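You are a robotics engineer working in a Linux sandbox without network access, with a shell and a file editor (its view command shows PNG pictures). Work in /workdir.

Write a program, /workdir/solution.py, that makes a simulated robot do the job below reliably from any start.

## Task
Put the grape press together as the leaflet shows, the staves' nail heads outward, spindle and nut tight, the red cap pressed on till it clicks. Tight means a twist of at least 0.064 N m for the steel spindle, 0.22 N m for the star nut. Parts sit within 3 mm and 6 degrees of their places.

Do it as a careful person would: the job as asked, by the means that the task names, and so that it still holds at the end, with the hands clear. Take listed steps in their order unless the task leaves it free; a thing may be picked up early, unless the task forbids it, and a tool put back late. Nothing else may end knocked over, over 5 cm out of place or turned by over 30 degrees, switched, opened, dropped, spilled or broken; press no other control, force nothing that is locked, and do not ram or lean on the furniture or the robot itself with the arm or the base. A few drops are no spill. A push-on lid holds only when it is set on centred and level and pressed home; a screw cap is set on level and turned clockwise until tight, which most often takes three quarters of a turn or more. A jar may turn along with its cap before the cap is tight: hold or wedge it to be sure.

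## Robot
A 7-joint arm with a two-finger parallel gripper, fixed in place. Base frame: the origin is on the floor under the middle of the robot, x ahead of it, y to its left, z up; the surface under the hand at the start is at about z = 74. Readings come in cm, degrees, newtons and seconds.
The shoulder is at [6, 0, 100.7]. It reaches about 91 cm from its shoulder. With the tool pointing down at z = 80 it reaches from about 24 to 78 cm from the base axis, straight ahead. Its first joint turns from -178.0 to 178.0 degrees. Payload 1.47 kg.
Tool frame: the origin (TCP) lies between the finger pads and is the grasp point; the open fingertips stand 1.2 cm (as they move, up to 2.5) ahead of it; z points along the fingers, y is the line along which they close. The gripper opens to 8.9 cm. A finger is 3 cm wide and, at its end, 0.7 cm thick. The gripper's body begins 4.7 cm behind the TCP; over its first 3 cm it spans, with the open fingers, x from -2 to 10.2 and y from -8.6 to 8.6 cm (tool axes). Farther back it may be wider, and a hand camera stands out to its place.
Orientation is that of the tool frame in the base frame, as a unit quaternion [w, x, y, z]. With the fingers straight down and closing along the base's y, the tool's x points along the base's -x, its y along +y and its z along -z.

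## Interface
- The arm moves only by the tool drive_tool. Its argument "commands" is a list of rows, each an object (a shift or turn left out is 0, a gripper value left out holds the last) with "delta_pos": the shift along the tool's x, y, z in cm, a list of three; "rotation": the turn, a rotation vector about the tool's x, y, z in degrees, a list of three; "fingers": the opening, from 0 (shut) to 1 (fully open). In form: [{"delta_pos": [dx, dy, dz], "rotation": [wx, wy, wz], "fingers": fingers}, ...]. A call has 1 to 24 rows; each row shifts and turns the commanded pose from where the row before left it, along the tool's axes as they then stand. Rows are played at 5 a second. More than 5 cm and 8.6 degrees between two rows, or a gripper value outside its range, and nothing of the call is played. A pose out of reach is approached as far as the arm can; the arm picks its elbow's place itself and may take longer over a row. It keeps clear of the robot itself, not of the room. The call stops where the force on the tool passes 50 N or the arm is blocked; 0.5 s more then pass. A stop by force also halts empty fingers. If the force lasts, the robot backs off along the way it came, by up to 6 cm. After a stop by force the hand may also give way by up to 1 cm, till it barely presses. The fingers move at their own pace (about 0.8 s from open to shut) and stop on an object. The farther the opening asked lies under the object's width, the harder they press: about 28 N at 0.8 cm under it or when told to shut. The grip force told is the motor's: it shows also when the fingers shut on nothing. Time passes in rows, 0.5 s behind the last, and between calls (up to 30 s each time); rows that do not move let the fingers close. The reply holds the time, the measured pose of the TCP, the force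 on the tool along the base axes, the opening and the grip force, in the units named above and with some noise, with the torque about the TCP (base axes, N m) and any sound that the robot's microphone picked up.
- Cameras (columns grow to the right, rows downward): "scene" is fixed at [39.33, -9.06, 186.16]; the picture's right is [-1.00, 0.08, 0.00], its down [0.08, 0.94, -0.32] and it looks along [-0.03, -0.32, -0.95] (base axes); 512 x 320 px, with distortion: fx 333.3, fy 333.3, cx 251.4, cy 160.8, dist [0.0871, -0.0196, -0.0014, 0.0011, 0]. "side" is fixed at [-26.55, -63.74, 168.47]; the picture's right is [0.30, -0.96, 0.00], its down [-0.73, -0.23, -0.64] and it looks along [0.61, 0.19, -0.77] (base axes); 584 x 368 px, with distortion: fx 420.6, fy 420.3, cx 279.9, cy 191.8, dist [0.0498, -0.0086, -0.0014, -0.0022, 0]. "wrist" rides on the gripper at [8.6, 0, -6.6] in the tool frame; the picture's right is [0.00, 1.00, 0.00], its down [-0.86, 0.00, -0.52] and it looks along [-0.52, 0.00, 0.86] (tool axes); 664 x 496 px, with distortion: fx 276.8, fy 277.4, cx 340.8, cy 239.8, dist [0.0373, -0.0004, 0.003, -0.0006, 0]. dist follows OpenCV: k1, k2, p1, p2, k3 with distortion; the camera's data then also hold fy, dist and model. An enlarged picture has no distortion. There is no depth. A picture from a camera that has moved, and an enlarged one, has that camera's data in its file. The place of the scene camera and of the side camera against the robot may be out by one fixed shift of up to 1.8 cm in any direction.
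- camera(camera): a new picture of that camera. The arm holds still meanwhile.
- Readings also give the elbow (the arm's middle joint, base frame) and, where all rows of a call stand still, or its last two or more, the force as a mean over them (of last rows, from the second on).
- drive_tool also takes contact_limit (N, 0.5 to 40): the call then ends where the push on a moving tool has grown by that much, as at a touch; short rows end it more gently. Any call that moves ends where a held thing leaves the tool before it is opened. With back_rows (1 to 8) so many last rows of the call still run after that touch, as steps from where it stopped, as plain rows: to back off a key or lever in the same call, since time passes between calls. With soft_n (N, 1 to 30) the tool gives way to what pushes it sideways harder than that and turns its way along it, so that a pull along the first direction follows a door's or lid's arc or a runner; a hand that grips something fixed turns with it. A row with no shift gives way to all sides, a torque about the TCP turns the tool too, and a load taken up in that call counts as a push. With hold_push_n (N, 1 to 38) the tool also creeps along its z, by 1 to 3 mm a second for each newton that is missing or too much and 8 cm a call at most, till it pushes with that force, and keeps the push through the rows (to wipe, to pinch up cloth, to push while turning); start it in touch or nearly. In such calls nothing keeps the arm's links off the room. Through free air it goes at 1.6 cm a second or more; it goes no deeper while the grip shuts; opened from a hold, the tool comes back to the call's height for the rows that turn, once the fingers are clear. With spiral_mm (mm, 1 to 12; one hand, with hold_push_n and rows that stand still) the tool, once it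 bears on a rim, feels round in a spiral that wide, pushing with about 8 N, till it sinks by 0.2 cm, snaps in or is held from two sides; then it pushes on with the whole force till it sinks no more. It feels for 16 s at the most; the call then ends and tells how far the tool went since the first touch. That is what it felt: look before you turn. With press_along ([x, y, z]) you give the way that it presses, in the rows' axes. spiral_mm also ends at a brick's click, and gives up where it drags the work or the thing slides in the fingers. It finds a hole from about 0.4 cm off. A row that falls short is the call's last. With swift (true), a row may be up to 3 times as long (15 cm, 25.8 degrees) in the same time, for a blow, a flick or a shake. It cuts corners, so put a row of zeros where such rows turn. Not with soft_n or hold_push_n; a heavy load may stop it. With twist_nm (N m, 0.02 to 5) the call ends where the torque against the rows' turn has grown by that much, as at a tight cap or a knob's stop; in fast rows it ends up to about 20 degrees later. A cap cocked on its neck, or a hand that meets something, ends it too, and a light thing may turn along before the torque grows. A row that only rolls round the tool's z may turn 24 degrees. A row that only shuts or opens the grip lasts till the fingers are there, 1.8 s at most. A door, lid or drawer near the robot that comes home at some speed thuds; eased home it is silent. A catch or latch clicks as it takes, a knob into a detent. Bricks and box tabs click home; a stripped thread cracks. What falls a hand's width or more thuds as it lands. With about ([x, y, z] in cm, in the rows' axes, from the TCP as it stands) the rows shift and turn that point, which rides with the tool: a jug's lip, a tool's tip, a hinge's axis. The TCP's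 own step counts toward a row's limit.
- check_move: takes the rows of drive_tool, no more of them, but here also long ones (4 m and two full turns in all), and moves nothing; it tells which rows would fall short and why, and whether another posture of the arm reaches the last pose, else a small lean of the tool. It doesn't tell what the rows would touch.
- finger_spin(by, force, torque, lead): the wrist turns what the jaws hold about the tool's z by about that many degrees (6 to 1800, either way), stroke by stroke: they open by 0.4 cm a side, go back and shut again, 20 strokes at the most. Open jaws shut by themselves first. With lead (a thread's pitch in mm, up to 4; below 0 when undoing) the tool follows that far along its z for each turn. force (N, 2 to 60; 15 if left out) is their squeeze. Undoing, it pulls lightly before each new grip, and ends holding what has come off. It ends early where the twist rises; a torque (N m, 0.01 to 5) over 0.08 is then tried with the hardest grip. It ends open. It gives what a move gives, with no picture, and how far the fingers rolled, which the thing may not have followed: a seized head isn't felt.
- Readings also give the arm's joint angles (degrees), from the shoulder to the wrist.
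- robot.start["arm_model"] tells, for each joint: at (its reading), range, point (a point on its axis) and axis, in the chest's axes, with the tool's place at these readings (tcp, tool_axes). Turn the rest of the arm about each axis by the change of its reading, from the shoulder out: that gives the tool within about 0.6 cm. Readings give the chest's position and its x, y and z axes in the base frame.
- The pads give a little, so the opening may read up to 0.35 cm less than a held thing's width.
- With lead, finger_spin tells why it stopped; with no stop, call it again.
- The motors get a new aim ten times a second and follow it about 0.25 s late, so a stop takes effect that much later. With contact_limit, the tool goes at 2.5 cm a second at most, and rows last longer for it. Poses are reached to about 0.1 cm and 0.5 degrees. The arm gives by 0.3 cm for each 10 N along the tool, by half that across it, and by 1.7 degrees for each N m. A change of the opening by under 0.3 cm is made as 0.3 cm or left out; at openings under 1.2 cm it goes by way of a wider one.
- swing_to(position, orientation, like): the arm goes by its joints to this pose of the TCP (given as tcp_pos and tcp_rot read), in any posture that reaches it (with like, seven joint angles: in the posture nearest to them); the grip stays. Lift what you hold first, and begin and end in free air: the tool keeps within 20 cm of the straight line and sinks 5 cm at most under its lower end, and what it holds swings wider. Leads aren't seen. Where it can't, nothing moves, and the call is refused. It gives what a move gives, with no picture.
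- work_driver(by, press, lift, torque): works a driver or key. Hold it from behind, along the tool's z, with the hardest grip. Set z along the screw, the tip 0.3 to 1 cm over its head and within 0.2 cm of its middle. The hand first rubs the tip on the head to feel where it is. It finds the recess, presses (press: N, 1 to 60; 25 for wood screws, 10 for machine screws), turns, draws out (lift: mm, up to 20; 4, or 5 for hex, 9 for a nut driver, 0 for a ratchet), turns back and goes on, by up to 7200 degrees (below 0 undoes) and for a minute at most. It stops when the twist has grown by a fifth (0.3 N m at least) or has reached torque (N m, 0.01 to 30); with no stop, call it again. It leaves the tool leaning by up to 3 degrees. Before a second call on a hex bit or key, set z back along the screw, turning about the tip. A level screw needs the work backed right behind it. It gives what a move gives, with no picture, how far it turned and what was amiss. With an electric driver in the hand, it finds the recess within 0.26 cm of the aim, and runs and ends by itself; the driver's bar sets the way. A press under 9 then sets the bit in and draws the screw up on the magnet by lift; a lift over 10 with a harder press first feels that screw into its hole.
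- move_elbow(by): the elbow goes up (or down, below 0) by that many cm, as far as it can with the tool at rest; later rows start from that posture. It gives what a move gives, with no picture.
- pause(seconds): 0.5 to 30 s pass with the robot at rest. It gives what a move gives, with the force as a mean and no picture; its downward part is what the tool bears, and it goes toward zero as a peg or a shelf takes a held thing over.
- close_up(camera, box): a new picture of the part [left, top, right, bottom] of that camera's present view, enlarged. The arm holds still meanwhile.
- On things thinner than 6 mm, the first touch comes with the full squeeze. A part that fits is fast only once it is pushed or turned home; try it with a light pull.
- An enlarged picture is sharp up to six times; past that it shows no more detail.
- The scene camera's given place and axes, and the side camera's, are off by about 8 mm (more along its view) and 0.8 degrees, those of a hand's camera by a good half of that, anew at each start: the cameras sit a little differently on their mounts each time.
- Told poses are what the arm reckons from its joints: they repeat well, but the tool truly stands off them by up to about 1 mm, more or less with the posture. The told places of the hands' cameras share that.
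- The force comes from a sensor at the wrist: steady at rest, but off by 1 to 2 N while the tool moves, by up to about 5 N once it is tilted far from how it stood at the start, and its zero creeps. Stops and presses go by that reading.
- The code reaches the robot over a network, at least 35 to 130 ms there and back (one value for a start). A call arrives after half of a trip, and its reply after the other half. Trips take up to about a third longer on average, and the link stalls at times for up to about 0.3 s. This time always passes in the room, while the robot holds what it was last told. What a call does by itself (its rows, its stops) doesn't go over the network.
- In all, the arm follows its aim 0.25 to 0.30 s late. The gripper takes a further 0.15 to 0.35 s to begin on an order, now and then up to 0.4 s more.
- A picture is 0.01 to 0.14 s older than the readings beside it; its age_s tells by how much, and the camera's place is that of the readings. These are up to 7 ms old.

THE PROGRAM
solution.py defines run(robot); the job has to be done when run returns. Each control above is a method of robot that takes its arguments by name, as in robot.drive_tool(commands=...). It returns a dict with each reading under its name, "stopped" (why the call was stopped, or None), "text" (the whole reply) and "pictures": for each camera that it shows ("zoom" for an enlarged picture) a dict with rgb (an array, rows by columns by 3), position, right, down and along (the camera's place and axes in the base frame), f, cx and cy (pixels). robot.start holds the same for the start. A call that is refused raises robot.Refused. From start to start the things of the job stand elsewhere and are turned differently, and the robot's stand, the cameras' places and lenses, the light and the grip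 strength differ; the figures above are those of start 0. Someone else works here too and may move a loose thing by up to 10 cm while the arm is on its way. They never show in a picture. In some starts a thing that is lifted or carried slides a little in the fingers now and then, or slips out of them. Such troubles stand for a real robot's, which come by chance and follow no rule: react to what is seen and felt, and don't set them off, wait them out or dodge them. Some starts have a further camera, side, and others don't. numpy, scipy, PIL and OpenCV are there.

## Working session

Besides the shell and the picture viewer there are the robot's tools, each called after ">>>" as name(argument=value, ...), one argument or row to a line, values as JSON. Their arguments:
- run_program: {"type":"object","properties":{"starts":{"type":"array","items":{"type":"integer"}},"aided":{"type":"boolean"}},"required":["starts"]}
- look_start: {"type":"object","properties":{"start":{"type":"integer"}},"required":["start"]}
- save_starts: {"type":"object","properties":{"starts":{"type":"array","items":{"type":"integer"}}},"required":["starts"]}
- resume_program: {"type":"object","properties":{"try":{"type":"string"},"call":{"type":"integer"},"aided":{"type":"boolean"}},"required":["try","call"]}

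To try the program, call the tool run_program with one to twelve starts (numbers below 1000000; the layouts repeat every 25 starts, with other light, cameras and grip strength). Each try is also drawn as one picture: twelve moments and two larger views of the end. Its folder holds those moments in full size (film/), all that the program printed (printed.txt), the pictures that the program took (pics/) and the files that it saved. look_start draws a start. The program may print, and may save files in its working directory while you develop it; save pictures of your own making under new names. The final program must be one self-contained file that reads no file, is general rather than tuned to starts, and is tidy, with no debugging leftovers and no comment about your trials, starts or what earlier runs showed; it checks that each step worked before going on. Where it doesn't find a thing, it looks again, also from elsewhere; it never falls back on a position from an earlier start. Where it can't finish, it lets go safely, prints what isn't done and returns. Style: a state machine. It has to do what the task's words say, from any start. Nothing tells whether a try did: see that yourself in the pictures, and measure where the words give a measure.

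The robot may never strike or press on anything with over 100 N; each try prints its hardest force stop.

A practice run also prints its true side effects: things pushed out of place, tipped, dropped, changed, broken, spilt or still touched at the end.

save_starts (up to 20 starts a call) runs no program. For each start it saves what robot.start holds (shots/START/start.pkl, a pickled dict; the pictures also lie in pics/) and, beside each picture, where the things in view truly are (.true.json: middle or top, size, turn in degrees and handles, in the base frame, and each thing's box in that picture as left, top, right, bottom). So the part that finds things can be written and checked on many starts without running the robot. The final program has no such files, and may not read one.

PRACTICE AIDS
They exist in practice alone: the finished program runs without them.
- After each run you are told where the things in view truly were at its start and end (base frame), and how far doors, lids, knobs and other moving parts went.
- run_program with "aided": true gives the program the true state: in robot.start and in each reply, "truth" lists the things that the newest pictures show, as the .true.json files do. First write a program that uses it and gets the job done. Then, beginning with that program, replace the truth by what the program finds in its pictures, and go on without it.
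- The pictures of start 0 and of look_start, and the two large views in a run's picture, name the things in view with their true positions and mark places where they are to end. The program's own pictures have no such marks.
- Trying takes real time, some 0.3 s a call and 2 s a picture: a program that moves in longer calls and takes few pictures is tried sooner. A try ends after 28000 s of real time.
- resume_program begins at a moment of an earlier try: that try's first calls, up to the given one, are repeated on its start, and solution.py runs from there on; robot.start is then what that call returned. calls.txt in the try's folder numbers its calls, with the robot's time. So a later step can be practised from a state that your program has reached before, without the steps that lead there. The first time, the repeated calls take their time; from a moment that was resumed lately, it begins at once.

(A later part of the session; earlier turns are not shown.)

```bash
cd /workdir; ls; ls dev; wc -l dev/p*.py; cat dev/build.sh; cat dev/z_dev.py
```

```text
__pycache__
dev
dev_bak1
dev_bak2
dev_bak3
dev_bak4
pics
runs
shots
solution.py
start0
tmp
build.sh
cases.py
dv.py
e1.py
e10.py
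e11.py
e12.py
e13.py
e14.py
e15.py
e16.py
e17.py
e18.py
e19.py
e2.py
e3.py
e4.py
e5.py
e6.py
e7.py
e8.py
e9.py
ed.py
ev.py
ev2.py
lg.py
lib0.py
lib1.py
look.sh
m1.py
m2.py
m3.py
m4.py
m5.py
m6.py
m7.py
m8.py
m9.py
mont.py
p0_head.py
p1_mesh.py
p2_parts.py
p3_view.py
p4_search.py
p5_arm.py
p6_world.py
p7_eyes.py
p8_job.py
pv.py
sh.py
st.py
t1.py
t10.py
t11.py
t12.py
t13.py
t14.py
t15.py
t16.py
t17.py
t18.py
t19.py
t2.py
t20.py
t21.py
t22.py
t23.py
t24.py
t25.py
t26.py
t27.py
t28.py
t29.py
t3.py
t30.py
t31.py
t32.py
t33.py
t34.py
t35.py
t36.py
t37.py
t38.py
t39.py
t4.py
t40.py
t41.py
t5.py
t6.py
t7.py
t8.py
t9.py
z_dev.py
    73 dev/p0_head.py
   112 dev/p1_mesh.py
   204 dev/p2_parts.py
   152 dev/p3_view.py
   301 dev/p4_search.py
   201 dev/p5_arm.py
   351 dev/p6_world.py
   151 dev/p7_eyes.py
   714 dev/p8_job.py
    11 dev/pv.py
  2270 total
#!/bin/bash
cd /workdir/dev
if [ "$1" = final ]; then cat p[0-9]_*.py > ../solution.py; else cat p[0-9]_*.py > ../solution.py; sed "s/__STOP__/${1:-None}/; s/__SCRIPT__/${2:-None}/" z_dev.py >> ../solution.py; fi
python -m py_compile ../solution.py && wc -l ../solution.py


# ================================================================ development wrapper
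import pickle as _pk, time as _tm, traceback as _tb
np.set_printoptions(precision=2, suppress=True, linewidth=220)
STOP_AT = __STOP__
SCRIPT = __SCRIPT__
_LOG = []
def _log(*a):
    with open("log.txt", "a") as f: print(*a, file=f)
def _snap(job):
    w = job.world; names = {id(w.pan): 0, id(w.rack): 2, id(w.stand): 3}
    return dict(things=[(t.local, None if t.base is None else names[id(t.base)]) for t in (w.pan, w.leaflet, w.rack, w.stand, *w.parts)],
                outline=w.outline, mount=job.arm.mount, tone=job.eyes.tone, load=job.arm.load and (job.arm.load[0].name, job.arm.load[1]),
                thing=None if job.thing is None else ([w.pan, w.leaflet, w.rack, w.stand, *w.parts].index(job.thing)), done=[w.parts.index(t) for t in job.done])
def _mesh_name(m):
    for k in (PAN, RACK, STAND, SPINDLE, GRID, STAVE, HOOP, BOARD, PLATE, NUT, CAP, CUP, SPOUT):
        if m is k.mesh: return k.name
        if m.solids[0] is k.mesh.solids[0]: return k.name + "+"
    return "rack*"
def run(robot):
    global fit_pose, colour_share
    t0 = _tm.time(); job = Job(robot); arm = job.arm; cur = ["", 0]
    fit0, col0 = fit_pose, colour_share
    def fit(mesh, T, views, sigma, reaches, covers=(), frame=None):
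        U, s = fit0(mesh, T, views, sigma, reaches, covers, frame)
        if cur[0] not in ("survey", "calibrate", "gauge", "identify"):
            c = mesh.centre(); F = pose(R=frame[:3, :3]) if frame is not None else np.eye(4)
            _log("      fit", _mesh_name(mesh), "r%.2f" % reaches[0], "s%.2f" % s, (apply(U, c) - apply(T, c)) @ F[:3, :3], rotvec(inv(F) @ U @ inv(T) @ F).round(1))
        return U, s
    def col(*a):
        s = col0(*a)
        if s < 0.6: _log("      colour %.2f" % s)
        return s
    fit_pose, colour_share = fit, col
    read0, pic0 = arm.read, arm.picture
    def read(reply):
        if reply.get("stopped") or reply.get("heard"):
            _log("      stop", str(reply.get("stopped"))[:110], reply.get("heard", ""), np.array(reply["tcp_pos"]), "F", reply["ft_force"], "M", reply["moment"], "w", reply["gripper_width"])
        elif cur[0] == "screw_nut" and abs(reply["moment"][2]) > 0.06: _log("      M", reply["moment"][2], reply["joint angles"][6], reply["gripper_width"])
        if "short" in reply.get("text", ""): _log("      text", reply["text"][:300].replace("\n", " "))
        return read0(reply)
    def picture():
        v = pic0(); cur[1] += 1
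        _log("      pic", cur[1], "err", (arm.tool - arm.aim)[:3, 3], "q", arm.joints.round().astype(int))
        with open("meta.pkl", "ab") as f:
            _pk.dump(dict(_snap(job), n=cur[1], state=cur[0], tool=v.tool, width=arm.width, lens=(v.f, v.c, v.dist), png=cv2.imencode(".png", v.rgb)[1]), f)
        return v
    arm.read, arm.picture = read, picture
    _pk.dump({k: v for k, v in robot.start.items() if k != "pictures"} | {"pictures": {"scene": {k: v for k, v in robot.start["pictures"]["scene"].items() if k != "rgb"}}}, open("start.pkl", "wb"))
    rng = np.random.default_rng(int(abs(robot.start["tcp_pos"][0] * 100) + robot.start["pictures"]["wrist"]["rgb"].sum()) % 100000)
    out0, lead0 = job.eyes.make_out, leaders; rated = []
    def lead(kind, R, count):
        if isinstance(R, list): rated[:] = [R]
        return lead0(kind, R, count)
    def make_out(thing, search, places):
        c = cur[0]; cur[0] = "identify"; rated.clear(); T = out0(thing, search, places); cur[0] = c
        if rated: _log("      out", thing.kind.name, *["%.2f %s %s" % ([m for m, X in rated[0] if X is U][0], apply(U, thing.kind.centre).round(1), -U[2, :3]) for U in lead0(thing.kind, rated[0], 2)])
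        return T
    globals()["leaders"], job.eyes.make_out = lead, make_out
    pending = {}
    drag0 = choose_drag
    def drag(world, thing):
        f = drag0(world, thing)
        if f: _log("      DRAG", arm.chain.polar(f[0]).round(), f[1], "to", thing.middle + f[1])
        return f
    globals()["choose_drag"] = drag
    def inject():
        leave = job.seated_tool()
        R = [arm.aim] + job.world.route(arm.aim, shift(z=max(job.world.lift(leave, arm.width, job.world.points(), arm.load), job.seat.mouth + 2)) @ leave, arm.width, arm.load)
        L = rng.uniform(2, 20); P = []
        for a, b in zip(R, R[1:]):
            d = np.linalg.norm((b - a)[:3, 3])
            if d >= L: P.append(shift(*(b - a)[:3, 3] * L / d) @ a); break
            P.append(b); L -= d
        arm.line(*P); arm.line(arm.aim @ turn(*rng.normal(0, 3, 3)))
        _log("      INJECT", arm.load[0].name, (arm.aim - job.plan.take)[:3, 3].round(1))
        arm.load = None; arm.fingers(job.plan.width + 1.5)
        raise Dropped("injected")
    state = job.survey
    while state:
        if SCRIPT and job.steps and not pending:
            job.steps = [job.steps[abs(k) - 1] for k in SCRIPT]; pending = {id(s): k < 0 for s, k in zip(job.steps, SCRIPT)}
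        if SCRIPT and state == job.let_go and job.steps and not arm.load and len(job.done) < len(job.steps):
            _log("   GAVE UP", job.steps.pop(len(job.done)).kind.name); job.setbacks = job.moves = 0; state = job.choose
            job.thing.failures = 99
        if state == job.carry and job.steps and pending.get(id(job.steps[len(job.done)])) and job.thing.kind is job.steps[len(job.done)].kind:
            pending[id(job.steps[len(job.done)])] = False; state = inject
        cur[0] = state.__name__
        extra = ""
        if cur[0] == "approach":
            extra = f"{job.thing.kind.name} w{job.plan.width:.1f}{'~' * job.plan.loose} o{job.plan.opening:.1f} take {arm.chain.polar(job.plan.take).round()} leave {arm.chain.polar(job.plan.leave).round()} -> {job.seat.base.kind.name if job.seat.base else 'table%d' % tilt_of(job.plan.target)}"
        if cur[0] in ("release", "feel", "start_thread") and arm.load:
            extra = f"{(arm.tool - job.seated_tool())[:3, 3]} F {arm.force}"
        if cur[0] == "drag": extra = f"{job.thing.middle} z {job.thing.pose[:3, 2]}"
        if cur[0] == "identify": extra = f"excess {arm.excess:.2f}"; print(extra)
        if cur[0] == "lower": extra = f"{job.aside}" if job.aside.any() else ""
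        if cur[0] == "carry": extra = f"w {arm.width} F {arm.force}"
        _log(f"{arm.reply['t']:.0f}/{_tm.time() - t0:.0f} [{len(job.done)}] {cur[0]}", extra)
        if cur[0] == STOP_AT or STOP_AT == len(job.done): break
        try:
            state = state()
        except (Trouble, robot.Refused) as trouble:
            _log("   TROUBLE", trouble); state = job.troubled(state, trouble)
        except Exception:
            _log(_tb.format_exc()); print(_tb.format_exc()[-600:]); break
    _pk.dump(_snap(job), open("end.pkl", "wb"))
    print("done", len(job.done), "t", arm.reply["t"], "real", round(_tm.time() - t0))
```

```bash
cd /workdir/dev; cat p0_head.py p2_parts.py
```

```text
"""Assembles the grape press, step by step as its leaflet shows.

Lengths are in cm, angles in degrees, poses are 4x4 matrices in the base frame.
"""
from itertools import islice, product

import cv2
import numpy as np
from scipy import ndimage
from scipy.optimize import least_squares
from scipy.spatial import ConvexHull, KDTree
from scipy.spatial.transform import Rotation

TABLE = 74.0


# ---------------------------------------------------------------- poses

def pose(p=(0, 0, 0), R=np.eye(3)):
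    T = np.eye(4)
    T[:3, :3], T[:3, 3] = R, p
    return T


def shift(x=0.0, y=0.0, z=0.0):
    return pose((x, y, z))


def turn(x=0.0, y=0.0, z=0.0):
    return pose(R=Rotation.from_rotvec([x, y, z], degrees=True).as_matrix())


def flat(x, y, z, yaw=0.0):
    """The pose of a thing that stands upright."""
    return shift(x, y, z) @ turn(z=yaw)


def nudge(d):
    """A small motion from three shifts and a rotation vector."""
    return pose(d[:3], Rotation.from_rotvec(d[3:6], degrees=True).as_matrix())


def inv(T):
    return pose(-T[:3, :3].T @ T[:3, 3], T[:3, :3].T)


def apply(T, P):
    return np.asarray(P, float) @ T[:3, :3].T + T[:3, 3]


def rotvec(T):
    return Rotation.from_matrix(T[:3, :3]).as_rotvec(degrees=True)


def yaw_of(T):
    return np.degrees(np.arctan2(T[1, 0] - T[0, 1], T[0, 0] + T[1, 1]))


def tilt_of(T):
    return np.degrees(np.arccos(np.clip(T[2, 2], -1, 1)))


def wrap(a, period=360.0):
    return (a + period / 2) % period - period / 2


def unit(v):
    return v / np.maximum(np.linalg.norm(v, axis=-1, keepdims=True), 1e-12)


DOWN = turn(y=180)


# ---------------------------------------------------------------- the things of the job

def tip(width):
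    """How far the fingertips stand ahead of the TCP at an opening."""
    return np.sqrt(5.5 ** 2 - (width / 2 - 0.9) ** 2) - 2.99


def hand_boxes(width):
    """The hand and wrist as boxes (x0, x1, y0, y1, z0, z1) in the tool frame."""
    w, t = width / 2, tip(width)
    finger = [(1.5, 0.7, t - 0.8, t), (1.5, 1.45, t - 7, t - 0.75), (1.2, 2.4, -7, t - 4.4),
              (1.0, 3.5, -7.5, t - 5.2), (0.9, min(5.3, 8.7 - w), -10, t - 5.85)]
    return np.array([(-x, x, *sorted((s * w, s * (w + u))), z0, z1) for x, u, z0, z1 in finger for s in (-1, 1)] + [
        (-2.1, 3.3, -5.2, 5.2, -16, -4.6), (-2.8, 3.3, -5.2, 5.2, -16, -7), (-5.5, -2, -1.7, 1.7, -11.7, -7.8),
        (7.3, 10.9, -1.4, 1.4, -9.5, -5.8), (3, 9, -1.8, 1.8, -16, -9.7), (-5, 5, -5, 5, -36, -14)])


def hand_mesh(width):
    """What the wrist camera sees of the hand, a little larger than it is."""
    return Mesh([], [box(*b[:4] + (-0.1, 0.1, -0.03, 0.03), max(b[4], -8), b[5] + 0.1) for b in hand_boxes(width)[:11]])


def pinch(point, closing, width, depths, tilts=range(-180, 180, 10), cost=0.0, asides=(0, -0.9, 0.9)):
    """Grips that close along a level axis of a thing, as (tool pose in its frame, width, cost).

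    The point lies on the pads, one of the depths behind the fingertips and one of the asides from
    their middle. At tilt 0 the fingers point down the thing's z; the first depth is the best.
    """
    grips = []
    for side in (0, 180):
        for tilt in tilts:
            for k, depth in enumerate(depths):
                for aside in asides:
                    G = (flat(*point, closing - 90 + side) @ turn(y=tilt) @ DOWN
                         @ shift(aside, 0, depth - tip(width)))
                    grips.append((G, width, cost + abs(tilt) / 40 + 0.5 * k + abs(aside)))
    return grips


def nip(point, width, cost, tilts=range(20, 61, 10)):
    """Slanting grips along x with a corner of the pads, for a thin thing that lies flat."""
    return pinch(point, 0, width, [0.25], [sign * tilt for tilt in tilts for sign in (-1, 1)], cost, (-1.22, 1.22))


def loosened(grips):
    """The grips turned askew: good enough to move a thing to a better place, though it may turn in the fingers."""
    return [(G @ shift(z=tip(width) - 0.5) @ skew @ shift(z=0.5 - tip(wide)), wide, cost + abs(a) / 20)
            for G, width, cost in grips[::3] for a in (-28, -15, 15, 28)
            for skew, span in ((turn(z=a), 3.0), (turn(x=a), 1.6))
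            for wide in [(width + span * np.sin(np.radians(abs(a)))) / np.cos(np.radians(a))] if wide < 8]


class Kind:
    """A sort of thing: its coloured solids, the turns that leave it the same and the grips that hold it.

    It can lie in so many `ways`. `nails` are the places of dark nail heads on the face that looks along -y.
    """

    def __init__(self, name, skins, grips=(), fold=1, flips=None, blank=(), ways=1, nails=()):
        self.name, self.grips, self.colour, self.nails = name, list(grips), skins[-1][0], nails
        self.skins = [(colour, Mesh(solids)) for colour, solids in skins]
        self.mesh = Mesh([solid for _, solids in skins for solid in solids], blank)
        self.dots, self.centre = self.mesh.dots(), self.mesh.centre()
        self.bounds = np.c_[self.mesh.V.min(0), self.mesh.V.max(0)].reshape(1, 6)
        self.radius = np.linalg.norm(self.mesh.V - self.centre, axis=1).max()
        self.round = fold == 0
        self.same = [turn(z=a) for a in np.arange(0, 360, 360 / (fold or 18))]
        if flips is not None:
            self.same += [S @ shift(z=flips) @ turn(x=180) for S in self.same]
        self.rests = [self.resting(np.array([0, 0, -1.0]))] if ways == 1 else self.find_rests()[:ways]

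    def resting(self, down):
        """The pose on the level z = 0, its middle over the origin, with that direction down."""
        axis = np.cross(down, (0, 0, -1))
        angle = np.degrees(np.arccos(np.clip(-down[2], -1, 1)))
        T = turn(*(unit(axis) * angle)) if np.linalg.norm(axis) > 1e-6 else turn(x=angle)
        return shift(*-apply(T, self.centre)[:2], -apply(T, self.mesh.V)[:, 2].min()) @ T

    def find_rests(self):
        """The different ways in which it can lie on a level, upright first and then the lowest."""
        planes = ConvexHull(self.mesh.V).equations
        normals, heights = planes[:, :3], -(planes[:, :3] @ self.centre + planes[:, 3])
        feet = self.centre + normals * heights[:, None]
        steady = (feet @ normals.T + planes[:, 3]).max(1) < 1e-5
        downs = []
        for n in normals[steady][np.argsort(normals[steady, 2])]:
            if all(max(n @ S[:3, :3] @ d for S in self.same) < 0.97 for d in downs):
                downs.append(n)
        rests = [self.resting(n) for n in downs]
        return rests[:1] + sorted(rests[1:], key=lambda T: apply(T, self.centre)[2])

    def settled(self, T, level):
        """The resting pose on a level that is most like a pose."""
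        rest = max((R @ S for R in self.rests for S in self.same), key=lambda R: R[2, :3] @ T[2, :3])
        return flat(*apply(T, self.centre)[:2], level, yaw_of(T @ inv(rest))) @ rest

    def offset(self, T, goal):
        """How far a pose is from a goal, in cm and degrees, and the like goal that is nearest."""
        if self.round:
            likes = [goal @ S @ turn(z=yaw_of(inv(goal @ S) @ T)) for S in self.same[::18]]
        else:
            likes = [goal @ S for S in self.same]
        angles = [np.linalg.norm(rotvec(inv(G) @ T)) for G in likes]
        G = likes[int(np.argmin(angles))]
        return np.linalg.norm(apply(T, self.centre) - apply(G, self.centre)), min(angles), G


def around(solid, count, phase=0.0):
    return [moved(solid, turn(z=phase + 360 * k / count)) for k in range(count)]


def tube(outer, inner, z0, z1, n=36, phase=0.0):
    return lathe([(outer, z0), (outer, z1), (inner, z1), (inner, z0)], n, phase, hollow=True)


def stave_solid(foot=0.0):
    sections = [(foot, 1.39, -0.55), (7.2, 1.39, -0.55), (7.22, 1.39, -0.25), (8.5, 1.39, -0.25), (8.8, 1.21, 0.0)]
    return loft([level(rect(-x, x, y, 0.55), z) for z, x, y in sections])


def pan_kind():
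    def ten_sided(profile):
        return lathe([(a / np.cos(np.pi / 10), z) for a, z in profile], 10, hollow=True)

    def wedge(inset, z):
        return level([(5.4, inset - 0.244), (6.565, inset - 0.623), (6.565, 0.623 - inset), (5.4, 0.244 - inset)], z)

    lug, hole = rect(8.5, 11.75, -1.3, 1.3), rect(9.85, 11.15, -0.65, 0.65)
    red = [tube(9.19, 8.665, 6.3, 8.18, 24, 7.5), tube(8.6, 0.53, 6.4, 7.0, 24, 7.5),
           ten_sided([(5.19, 6.9), (5.19, 8.44), (5.04, 8.6), (4.77, 8.6), (4.77, 6.9)]),
           ten_sided([(6.74, 6.9), (6.74, 8.6), (6.52, 8.6), (6.37, 8.44), (6.37, 6.9)]),
           loft([level(lug, 4.1), level(lug, 6.05), level(hole, 6.05), level(hole, 4.1)], capped=False),
           *around(loft([wedge(0, 6.9), wedge(0, 8.44), wedge(0.15, 8.6)]), 10)]
    base = [box(-9.93, 19.74, -9.76, 9.76, 0, 1.0), moved(tube(2.75, 2.41, 0.95, 1.68, 32), shift(15.97)),
            *around(moved(lathe([(0.5, 1.5), (0.5, 2.1)], 12), shift(10.97)), 4, 45)]
    legs = around(loft([level(rect(9, 10.4, -0.9, 0.9), 1.2), level(rect(6.5, 8.5, -0.9, 0.9), 6.4)]), 4, 45)
    grips = [grip for a in (-90, -54, 54, 90)
             for grip in pinch((*circle(5.755, 1, a)[0], 8.1), a, 1.97, [0.4], (0,), abs(a) / 100, (0,))]
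    return Kind("pan", [("wood", base), ("red", red)], grips, blank=legs)


def rack_kind(slots):
    """The rack, with staves in the given slots."""
    return Kind("rack", [("wood", [box(-5.5, 5.5, -17, 12, 0, 2.05)] + [moved(stave_solid(1.2), S) for S in slots])])


def board_kind():
    arc = np.radians(np.linspace(1.7, 178.3, 19))
    outline = np.vstack([5.07 * np.c_[np.cos(arc), np.sin(arc)], [(-1.25, 0.15), (-1.25, 1.26), (1.25, 1.26), (1.25, 0.15)]])
    solids = [prism(outline, 0, 1.13), box(-1.98, 1.98, 1.6, 3.0, 1.11, 7.98)]
    grips = pinch((0, 2.3, 7.2), 0, 3.96, [0.8]) + pinch((0, 2.3, 7.2), 90, 1.4, [0.8], cost=0.6)
    return Kind("pressing board", [("oak", solids)], grips + pinch((0, 2.3, 5.5), 0, 3.96, [0.6], cost=2), ways=3)


def spout_kind():
    peg = loft([level(rect(-r, r, -r, r), z) for r, z in ((0.42, -1.75), (0.6, -1.55), (0.6, 0.05))])
    solids = [box(-1, 4.6, -1.25, 1.25, 0, 0.29), peg, *around(box(-2.8, 2.8, 1.01, 1.25, 0.28, 1.46), 2)]
    solids[2:] = [moved(wall, shift(1.8)) for wall in solids[2:]]
    grips = (pinch((3.1, 0, 0.75), 90, 2.5, [0.7, 0.35], cost=0.2) + pinch((1.9, 0, 0.75), 90, 2.5, [0.7, 0.35])
             + pinch((1.8, 0, 0.5), 0, 5.6, [0.6, 0.25, -0.1], cost=1.5) + pinch((0.3, 0, 0.75), 90, 2.5, [0.6], cost=1.0)
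             + [(shift(2.9, side * 0.9, 0.73) @ turn(x=-side * 90) @ G, width, cost)
                for side in (-1, 1) for G, width, cost in pinch((0, 0, 0), 90, 1.46, [0.5], range(-40, 41, 10), 2.5)])
    spout = Kind("spout", [("grey", solids)], grips, ways=6)
    spout.rests.insert(1, spout.resting(np.array([0, 0, -1.0])))  # set down on its peg, it tips into the first rest
    return spout


SLOTS = [flat(x, y, 0.8) for y in (-10, -5, 0, 5, 10) for x in (-2.5, 2.5)]
PAN = pan_kind()
RACK = rack_kind([])
STAND = Kind("stand", [("wood", [lathe([(3.0, 0), (3.0, 1.63)]), lathe([(1.2, 1.6), (1.2, 4.53)], 24)])], fold=0)
LEAFLET = Kind("leaflet", [("paper", [
    loft([level(rect(x, x + 8, 15.5 * u - 0.5, 22 - 5 * u), 27.5 * u) for u in np.linspace(0, 1, 5)]) for x in range(-24, 24, 8)])])
SPINDLE = Kind("spindle", [("grey", [lathe([(0.42, 0), (0.5, 0.1), (0.5, 1.0), (0.6, 1.02), (0.6, 10.05)], 20),
                                     lathe([(0.59, 10.0), (0.59, 15.05), (0.48, 15.2)], 20)])],
               pinch((0, 0, 12.2), 0, 1.2, [1.5], (0,)) + pinch((0, 0, 13.6), 0, 1.2, [1.0], cost=1.0)
               + [grip for z in (9.5, 7.0, 12.0, 4.5, 2.5) for cost in [2.5 + abs(z - 9) / 4]
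                  for grip in pinch((0, 0, z), 0, 1.2, [0.4, 0.25], (-100, -90, -80, 80, 90, 100), cost)
                  + nip((0, 0, z), 1.2, cost + 0.5, (*range(20, 71, 10), *range(110, 161, 10)))], fold=0, ways=2)
GRID = Kind("drain grid", [("white", [lathe([(4.7, 0), (4.7, 1.6)], 48), tube(1.1, 0.65, 1.55, 3.4, 24)])],
            pinch((0, 0, 2.8), 0, 2.2, [0.55, 0.3], range(-180, 180, 6)), fold=0, ways=3)
STAVE = Kind("stave", [("oak", [stave_solid()])],
             pinch((0, 0.15, 8.0), 90, 0.8, [0.45]) + pinch((0, 0.05, 7.7), 0, 2.78, [0.7, 0.35], cost=2.0)
             + nip((0, 0, 6.6), 2.78, 2.5) + nip((0, 0.15, 7.7), 2.78, 2.6) + nip((0, -0.05, 7.5), 2.78, 2.6)
             + [grip for z in (6.0, 4.0, 1.1) for grip in pinch((0, 0, z), 0, 2.78, [0.5], cost=4.2 - z / 4)]
             + [grip for z in (5.8, 4.4, 3.0, 1.5) for cost in [1.5 + abs(z - 4.4) / 3]
                for grip in pinch((0, 0, z), 0, 2.78, [0.33], (-90, 90), cost) + nip((0, 0, z), 2.78, cost + 1, (*range(30, 81, 10), 105, 120))]
             + [grip for z in (6.0, 1.0) for grip in pinch((0, 0, z), 90, 1.1, [0.7], cost=4.2 - z / 4)],
             ways=5, nails=[(0, -0.56, 2.85), (0, -0.56, 5.88)])
HOOP = Kind("hoop", [("black", [tube(6.7, 6.4, 0, 1.38, 48), *around(box(6.5, 9.36, -0.49, 0.49, 0.1, 1.28), 2)])],
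            pinch((8.4, 0, 0.7), 90, 1.0, [0.45, 0.2], range(-40, 41, 10)), fold=2, flips=1.38)
BOARD = board_kind()
PLATE = Kind("thrust plate", [("red", [lathe([(2.79, 0), (2.79, 1.0), (0.78, 1.0), (0.66, 0.88), (0.66, 0)], 40, hollow=True)])],
             pinch((0, 0, 0.6), 0, 5.55, [0.42, 0.15], range(-50, 51, 10)), fold=0, flips=1.0)
NUT = Kind("star nut", [("black", [tube(1.39, 0.64, 0, 2.0, 32), *around(box(1, 2.63, -0.49, 0.49, 0.65, 1.87), 4)])],
           pinch((0, 0, 1.25), 0, 5.4, [0.7, 0.35]), fold=4, ways=4)
CAP = Kind("cap", [("red", [lathe([(1.09, 0), (1.09, 1.39), (0.7, 1.8)], 32)])],
           pinch((0, 0, 0.85), 0, 2.18, [0.55, 0.25]), fold=0, ways=3)
CUP = Kind("cup", [("blue", [lathe([(2.3, 0), (2.69, 2.43), (2.8, 4.42), (2.47, 4.42), (2.0, 0.3)], hollow=True),
                             lathe([(2.1, 0.02), (2.1, 0.3)], 12)])],
           pinch((0, 0, 3.4), 0, 5.55, [0.9, 0.4]), fold=0, ways=3)
SPOUT = spout_kind()
```

```bash
cd /workdir/dev; cat p5_arm.py | head -c 14000; echo ------; cat p7_eyes.py
```

```text
# ---------------------------------------------------------------- the arm

FULL_OPENING = 8.9
STRAIGHT_WRIST = 23  # from this outward lean on, a sideways lean would swing the wrist round


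class Trouble(Exception):
    """A step did not go as planned."""


class Dropped(Trouble):
    """The thing in the hand has left it."""


class Chain:
    """The arm's joints: where they put the tool, and which angles reach a pose."""

    def __init__(self, start):
        model = start["arm_model"]
        chest = pose(start["chest position"], np.array(start["chest axes"]).T)
        self.zero, self.range = np.array(model["at"]), np.array(model["range"])
        self.points = apply(chest, model["point"])
        self.axes = unit(np.array(model["axis"]) @ chest[:3, :3].T)
        self.tool = chest @ pose(model["tcp"], Rotation.from_matrix(np.array(model["tool_axes"]).T).as_matrix())
        self.shoulder = self.points[0]

    def forward(self, Q):
        """Tool poses, joint places and joint axes for rows of joint angles."""
        T, step = np.tile(np.eye(4), (2, len(Q), 1, 1))
        places, axes = [], []
        for point, axis, angle in zip(self.points, self.axes, np.radians(Q - self.zero).T):
            places.append(T[:, :3, :3] @ point + T[:, :3, 3])
            axes.append(T[:, :3, :3] @ axis)
            step[:, :3, :3] = Rotation.from_rotvec(angle[:, None] * axis).as_matrix()
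            step[:, :3, 3] = point - step[:, :3, :3] @ point
            T = T @ step
        return T @ self.tool, np.stack(places, 1), np.stack(axes, 1)

    def polar(self, T):
        """Bearing, distance, height, outward lean, sideways lean and roll of tool poses."""
        d = T[..., :2, 3] - self.shoulder[:2]
        c, s = np.moveaxis(unit(d), -1, 0)[..., None]
        out, side, up = c * T[..., 0, :3] + s * T[..., 1, :3], c * T[..., 1, :3] - s * T[..., 0, :3], T[..., 2, :3]
        lean = unit(np.stack([out[..., 2], side[..., 2]], -1)) * np.degrees(np.arccos(np.clip(-up[..., 2:], -1, 1)))
        roll = np.degrees(np.arctan2(side[..., 0] + out[..., 1], side[..., 1] - out[..., 0]))
        return np.stack([np.degrees(np.arctan2(d[..., 1], d[..., 0])), np.linalg.norm(d, axis=-1), T[..., 2, 3],
                         lean[..., 0], lean[..., 1], wrap(roll + 180)], -1)

    def from_polar(self, bearing, distance, height, outward=0.0, sideways=0.0, roll=0.0):
        return (flat(*self.shoulder[:2], height, bearing) @ shift(distance)
                @ turn(sideways, -outward) @ DOWN @ turn(z=roll - 180))

    def distance(self, T):
        return np.linalg.norm(T[..., :2, 3] - self.shoulder[:2], axis=-1)

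    def wrist(self, T):
        """Where the forearm ends, from the shoulder, when the arm stretches least."""
        z = T[..., :3, 2]
        W = T[..., :3, 3] - 24.67 * z - self.shoulder
        return W - 7.6 * unit(W - (W * z).sum(-1, keepdims=True) * z)

    def spare(self, T):
        """How much reach is left at tool poses."""
        span = np.linalg.norm(self.wrist(T), axis=-1)
        return np.minimum(64.5 - span, span - 20)

    def forearm(self, T):
        """A frame at the forearm's end, its z towards the raised elbow, and the forearm's box in it."""
        z = T[:3, 2]
        neck = T[:3, 3] - 24.67 * z - self.shoulder
        side = unit(np.cross((0, 0, 1), neck))
        offset = under = unit(np.cross(side, z))
        for _ in range(2):
            W = neck + 7.6 * offset
            span = np.linalg.norm(W)
            angle = np.arccos(np.clip((span ** 2 + 35.1 ** 2 - 29.8 ** 2) / (2 * span * 35.1), -1, 1))
            up = unit(Rotation.from_rotvec(side * angle).apply(-W))
            across = up - (up @ z) * z
            offset = unit(across * np.sign(across @ under) + 0.1 * under)
        side = unit(np.cross(up, np.cross(side, up)))
        return pose(W + self.shoulder, np.c_[np.cross(side, up), side, up]), np.array([(-6, 6, -7, 7, -5, 30)])

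    def solve(self, goals):
        """Joint angles for tool poses, elbow up, and whether each is reached with room to spare."""
        goals = np.array(goals)
        Q = np.array([(p[0], p[1] - 40, 0, 200 - 1.8 * p[1], 0, 60 - p[3], p[5]) for p in map(self.polar, goals)])
        Q[:, 3] = np.maximum(Q[:, 3], 65)
        for _ in range(40):
            T, places, axes = self.forward(Q)
            turned = Rotation.from_matrix(goals[:, :3, :3] @ T[:, :3, :3].transpose(0, 2, 1)).as_rotvec()
            error = np.c_[(goals[:, :3, 3] - T[:, :3, 3]) / 30, turned][..., None]
            Jt = np.concatenate([np.cross(axes, T[:, None, :3, 3] - places) / 30, axes], 2)
            J = Jt.transpose(0, 2, 1)
            Ji = Jt @ np.linalg.inv(J @ Jt + 2e-4 * np.eye(6))
            ease = -np.radians(Q * (0, 0, 0.3, 0, 0.1, 0, 0))[..., None]
            step = (Ji @ (error - J @ ease) + ease)[..., 0]
            Q += np.degrees(step) * np.minimum(1, 0.35 / np.maximum(np.abs(step).max(1, keepdims=True), 1e-9))
            Q[:, 3] = np.maximum(Q[:, 3], 27)
        within = ((Q > self.range[:, 0] + 8) & (Q < self.range[:, 1] - 8)).all(1)
        return Q, within & (np.linalg.norm(error[..., 0], axis=1) < 0.004)


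class Arm:
    """The robot's controls, with the commanded pose (aim), the last readings and the load, as (kind, pose in the hand).

    `excess` is how much higher the readings put the tool than it truly stands.
    """

    def __init__(self, robot):
        self.robot, self.chain, self.mount = robot, Chain(robot.start), MOUNT
        self.heard, self.load, self.excess = [], None, 0.0
        self.read(robot.start)
        self.aim = self.tool

    def read(self, reply):
        self.reply = reply
        self.tool = shift(z=-self.excess) @ pose(reply["tcp_pos"], Rotation.from_quat(np.roll(reply["tcp_rot"], -1)).as_matrix())
        self.force = np.array(reply.get("mean force", reply["ft_force"]), float)
        self.twist, self.width, self.joints = reply["moment"][2], reply["gripper_width"], np.array(reply["joint angles"])
        if reply.get("heard"):
            self.heard.append(str(reply["heard"]))
        stopped = reply.get("stopped")
        if self.load and stopped and "left the tool" in stopped:
            self.load, self.aim = None, self.tool
            raise Dropped("it slipped out of the fingers")
        return stopped

    def heard_click(self):
        return any("snap" in sound or "click" in sound for sound in self.heard)

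    def follow(self, poses, **options):
        """Plays one row for each pose. Returns why the robot stopped early, or None."""
        for first in range(0, len(poses), 24):
            part = [self.aim] + list(poses[first:first + 24])
            steps = [inv(a) @ b for a, b in zip(part, part[1:])]
            rows = [{"delta_pos": s[:3, 3].tolist(), "rotation": rotvec(s).tolist()} for s in steps]
            stopped = self.read(self.robot.drive_tool(commands=rows, **options))
            miss = inv(part[-1]) @ self.tool
            free = not stopped and "hold_push_n" not in options and np.linalg.norm(self.force) < 15
            if free and (np.linalg.norm(miss[:3, 3]) > 2.5 or np.linalg.norm(rotvec(miss)) > 12):
                self.aim = self.tool
                raise Trouble("the arm fell short of its aim")
            self.aim = self.tool if stopped or "hold_push_n" in options else part[-1]
            if stopped:
                return stopped
        return None

    def line(self, *goals, step=4.5, angle=8.0, **options):
        """Straight moves through the goals, in rows of at most `step` cm and `angle` degrees."""
        poses = [self.aim]
        for goal in goals:
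            start = poses[-1]
            way, spin = goal[:3, 3] - start[:3, 3], rotvec(inv(start) @ goal)
            n = int(np.ceil(max(np.linalg.norm(way) / step, np.linalg.norm(spin) / angle, 1e-6)))
            poses += [shift(*(way * k / n)) @ start @ turn(*(spin * k / n)) for k in range(1, n + 1)]
        return self.follow(poses[1:], **options)

    def roll(self, by, angle=22.5, sink=0.0, **options):
        n = int(np.ceil(abs(by) / angle))
        return self.follow([self.aim @ flat(0, 0, sink * k / n, by * k / n) for k in range(1, n + 1)], **options)

    def rest(self, rows=2, **options):
        return self.follow([self.aim] * rows, **options)

    def back_off(self):
        """Goes a little straight up, as far as the reach allows."""
        self.line(shift(z=np.clip(2 * self.chain.spare(self.tool), 0, 3)) @ self.tool, step=1.0)

    def fingers(self, width):
        self.read(self.robot.drive_tool(commands=[{"fingers": float(np.clip(width / FULL_OPENING, 0, 1))}]))

    def raise_elbow(self):
        if abs(self.joints[2]) > 25:
            self.read(self.robot.move_elbow(by=20))

    def twisted(self):
        """Whether the elbow or the wrist has swung round into a posture that is not planned for."""
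        return abs(self.joints[2]) > 70 or abs(self.joints[4]) > 115

    def untwist(self):
        """Takes up the usual posture again, high over the table, where shoulder and wrist are straight and turn freely."""
        high = self.chain.from_polar(self.chain.polar(self.aim)[0], 62, TABLE + 37, 53)
        rows = int((high[2, 3] - self.aim[2, 3]) / 4)
        if rows > 0:
            self.read(self.robot.drive_tool(commands=[{"delta_pos": (4 * self.aim[2, :3]).tolist()}] * rows))
        for like in (self.joints, self.chain.solve([high])[0][0]):
            self.aim = self.tool
            self.read(self.robot.swing_to(position=high[:3, 3].tolist(), like=like.tolist(),
                                          orientation=np.roll(Rotation.from_matrix(high[:3, :3]).as_quat(), 1).tolist()))
        self.aim = self.tool

    def settle(self):
        """Lets the arm come to rest in free air, and counts further moves from where it really is."""
        self.rest(1)
        self.aim = self.tool

    def picture(self):
        self.settle()
        return View(self.robot.camera(camera="wrist")["pictures"]["wrist"], self.tool[:3, 3], self.mount, self.width)


------


# ---------------------------------------------------------------- keeping the world in step with the pictures

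ROUND_FAR = ((0, 55), (-28, 55), (28, 55))
ROUND_NEAR = ((22, 40), (-22, 40))
ROUND_WIDE = ((-55, 50), (55, 50))


class Eyes:
    """Moves the wrist camera about, and finds and follows things in its pictures."""

    def __init__(self, arm, world):
        self.arm, self.world, self.tone = arm, world, None

    def travel(self, goal):
        """Goes to a tool pose over everything that is in the way."""
        arm = self.arm
        for again in (False, True):
            stopped = arm.line(*self.world.route(arm.aim, goal, arm.width, arm.load))
            if stopped:
                raise Trouble(f"the arm did not get through ({stopped})")
            arm.raise_elbow()
            if again or not arm.twisted():
                break
            arm.untwist()

    def look(self):
        return classify(self.arm.picture(), self.tone)

    def overview(self, bearing, stops):
        """Pictures of the table from high up, at bearings and distances round the shoulder."""
        views = []
        for aside, distance in stops:
            self.travel(self.arm.chain.from_polar(bearing + aside, distance, TABLE + 38, 31))
            views.append(self.arm.picture())
        if self.tone is None:
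            self.tone = table_tone(views)
        return [classify(view, self.tone) for view in views]

    def inspect(self, point, rolls=(-75, 75), away=13.0):
        """Pictures of a place from several sides."""
        views = []
        for roll in sorted(rolls, key=lambda r: abs(r - self.arm.joints[6])):
            self.travel(self.world.vantage(point, roll, self.arm.width, away))
            views.append(self.look())
        return views

    def covers(self, kind, T, *skip):
        load = self.arm.load
        return self.world.covers(kind, T, *skip) + ([(load[0].mesh, self.arm.tool @ load[1])] if load else [])

    def shape(self, thing):
        """The kind to search for: the rack is known by the staves that stand in it."""
        if thing is self.world.rack:
            return rack_kind(SLOTS if thing.local is None else [stave.local for stave in self.world.riders(thing)])
        return thing.kind

    def seeds(self, thing, search, near=None):
        """Places on the table where the pictures show a thing's colour and no known thing accounts for it."""
        kind = search.kind
        return [p for p in search.seeds(TABLE + min(apply(kind.rests[0], kind.centre)[2], 4))
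                if self.world.on_table(p) > 0.5 and (near is None or np.linalg.norm((p - near)[:2]) < 14)
                and all(np.linalg.norm((p - q)[:2]) > 3 for q in thing.barren)]

    def searcher(self, thing, views):
        others = self.world.known(thing, *self.world.riders(thing))
        return Search(self.shape(thing), views, [(other.kind, other.pose) for other in others])

    def search(self, thing, views, ways=1, near=None):
        """The pose that the pictures bear out best, among the first ways in which the thing can lie, or None."""
        world, search = self.world, self.searcher(thing, views)
        kind, best = search.kind, (0.75, None)
        found = [f for p in self.seeds(thing, search, near)[:6] for f in search.around(
            (p[0], p[1], world.level(p) if thing in world.parts else TABLE), kind.rests[:ways], 0.7 * kind.radius + 1)]
        for score, T in sorted(found, key=lambda f: -f[0])[:2 + len(kind.rests[:ways])]:
            shown = [view for view, _ in search.best_views(apply(T, kind.centre))]
            covers = self.covers(kind, T, thing, *world.riders(thing))
            T, share = fit_pose(kind.mesh, T, shown, (1, 1, 0.05, 0.1, 0.1, 5), WIDE, covers)
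            if score > 0.2 and score + share > best[0]:
                best = score + share, T
        return best[1]

    def make_out(self, thing, search, places):
        """The pose of a part that may lie at any slant near one of the places; None if no pose is borne out."""
        kind, world, random = thing.kind, self.world, np.random.default_rng(0)
        fellows = [other.middle for other in world.known(thing) if other.kind is kind]

        def rate(T, bonus=0.0, sigma=(0.6, 0.6, 0.5, 10, 10, 10)):
            views = [view for view, _ in search.best_views(apply(T, kind.centre))]
            covers = self.covers(kind, T, thing)
            T, share = fit_pose(kind.mesh, T, views, sigma, (0.9, 0.7) + WIDE + FINE[-1:], covers)
            middle = apply(T, kind.centre)
            barred = world.on_table(middle) < 0.5 or any(np.linalg.norm(middle - p) < 1 for p in fellows)
            sunk = max(world.sunk(apply(T, kind.mesh.V)) - 0.2, 0)
            colour = search.match([T], 0)[0][0]
            marks = nail_score(kind, T, views, covers) + thread_score(kind, T, views, covers)
            return share + 0.4 * colour + 0.15 * marks + bonus - barred - 0.4 * sunk, T

        rated = [] if thing.local is None else [rate(thing.pose, 0.12 if thing.base else 0.0)]
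        for p in places:
            for floor in {world.level(p + (x, y, 0)) for x, y in product((-3, 0, 3), repeat=2)}:
                rated += [rate(T) for _, T in search.around((p[0], p[1], floor), kind.rests, 3.0)[:6]]
            rated += [rate(T) for T in search.anyhow(p, 4.5, world.points(thing), 24)]
        middle = shift(*kind.bounds.reshape(3, 2).mean(1))
        for size in (1.0, 1.0, 0.6, 0.4):
            for T in leaders(kind, rated, 3):
                jolts = [nudge(size * random.normal(0, (0.5, 0.5, 0.5, 14, 14, 14))) for _ in range(5)]
                rated += [rate(T @ middle @ J @ inv(middle)) for J in jolts + [turn(x=180), turn(y=180), turn(z=180)]]
        for T in leaders(kind, rated, 3):
            rated.append(rate(kind.settled(T, world.level(apply(T, kind.centre))), 0.06, (0.6, 0.6, 0.03, 0.2, 0.2, 10)))
        merit, T = max(rated, key=lambda f: f[0], default=(0, None))
        return T if merit > 0.85 else None

    def refit(self, thing, views, sigma, reaches, T=None, frame=None):
        """A thing's pose after fitting it to the pictures, and whether they really show it there."""
        T, kind = thing.pose if T is None else T, thing.kind
        covers = self.covers(kind, T, thing)
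        T, share = fit_pose(kind.mesh, T, views, sigma, reaches, covers, frame)
        colour = max(colour_share(kind, T, view, covers) for view in views)
        return T, share if colour > 0.25 or share > 0.7 else 0.0

    def follow(self, base, views, sigma=(0.5, 0.5, 0.03, 0.05, 0.05, 2)):
        """Refits the pan, the rack or the stand with what stands firmly in it. False if it is not there."""
        riders = [thing for thing in self.world.riders(base) if base is not self.world.pan or thing.kind is SPINDLE]
        mesh = base.kind.mesh.joined([(thing.kind.mesh, thing.local) for thing in riders])
        covers = self.covers(base.kind, base.pose, base, *riders)
        for reaches in (FINE, WIDE + FINE[-1:]):
            T, share = fit_pose(mesh, base.pose, views, sigma, reaches, covers, base.pose)
            if share > (0.62 if reaches is FINE else 0.45):
                base.put(flat(*T[:2, 3], TABLE, yaw_of(T)))
                return True
        return False

    def held(self, view, in_doubt):
        """Where the load is in the hand, allowing for a slide or a swing between the pads; None if it is not seen."""
        kind, start = self.arm.load[0], view.tool @ self.arm.load[1]
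        pads = view.tool @ shift(z=tip(self.arm.width) - 0.6)
        T, share = fit_pose(kind.mesh, start, [view], (0.25, 0.03, 0.1, 0.7, 3, 0.7), FINE, frame=pads)
        if share < (0.55 if in_doubt else 0.35):
            down, best = -pads[2, :3] * (1, 0, 1), share
            for slide, swing in product(np.arange(0, 2.5, 0.45), (0, -10, 10, -22, 22, -35, 35)):
                frame = pads @ turn(y=swing)
                U, other = fit_pose(kind.mesh, frame @ shift(*slide * down) @ inv(pads) @ start, [view],
                                    (0.4, 0.03, 0.3, 1, 6, 1), WIDE + FINE[-1:], frame=frame)
                x, y, z = apply(inv(pads) @ U, kind.dots).T
                gripped = np.abs(y[(np.abs(x) < 1.4) & (z < 0.1)]).max(initial=0) > self.arm.width / 2 - 0.1
                merit = other - 0.12 - 0.1 * np.linalg.norm((inv(pads) @ U @ inv(start) @ pads)[:3, 3]) - 0.002 * abs(swing)
                if gripped and merit > best:
                    T, share, best = U, other, merit
        return inv(view.tool) @ T if share > 0.25 else None
```

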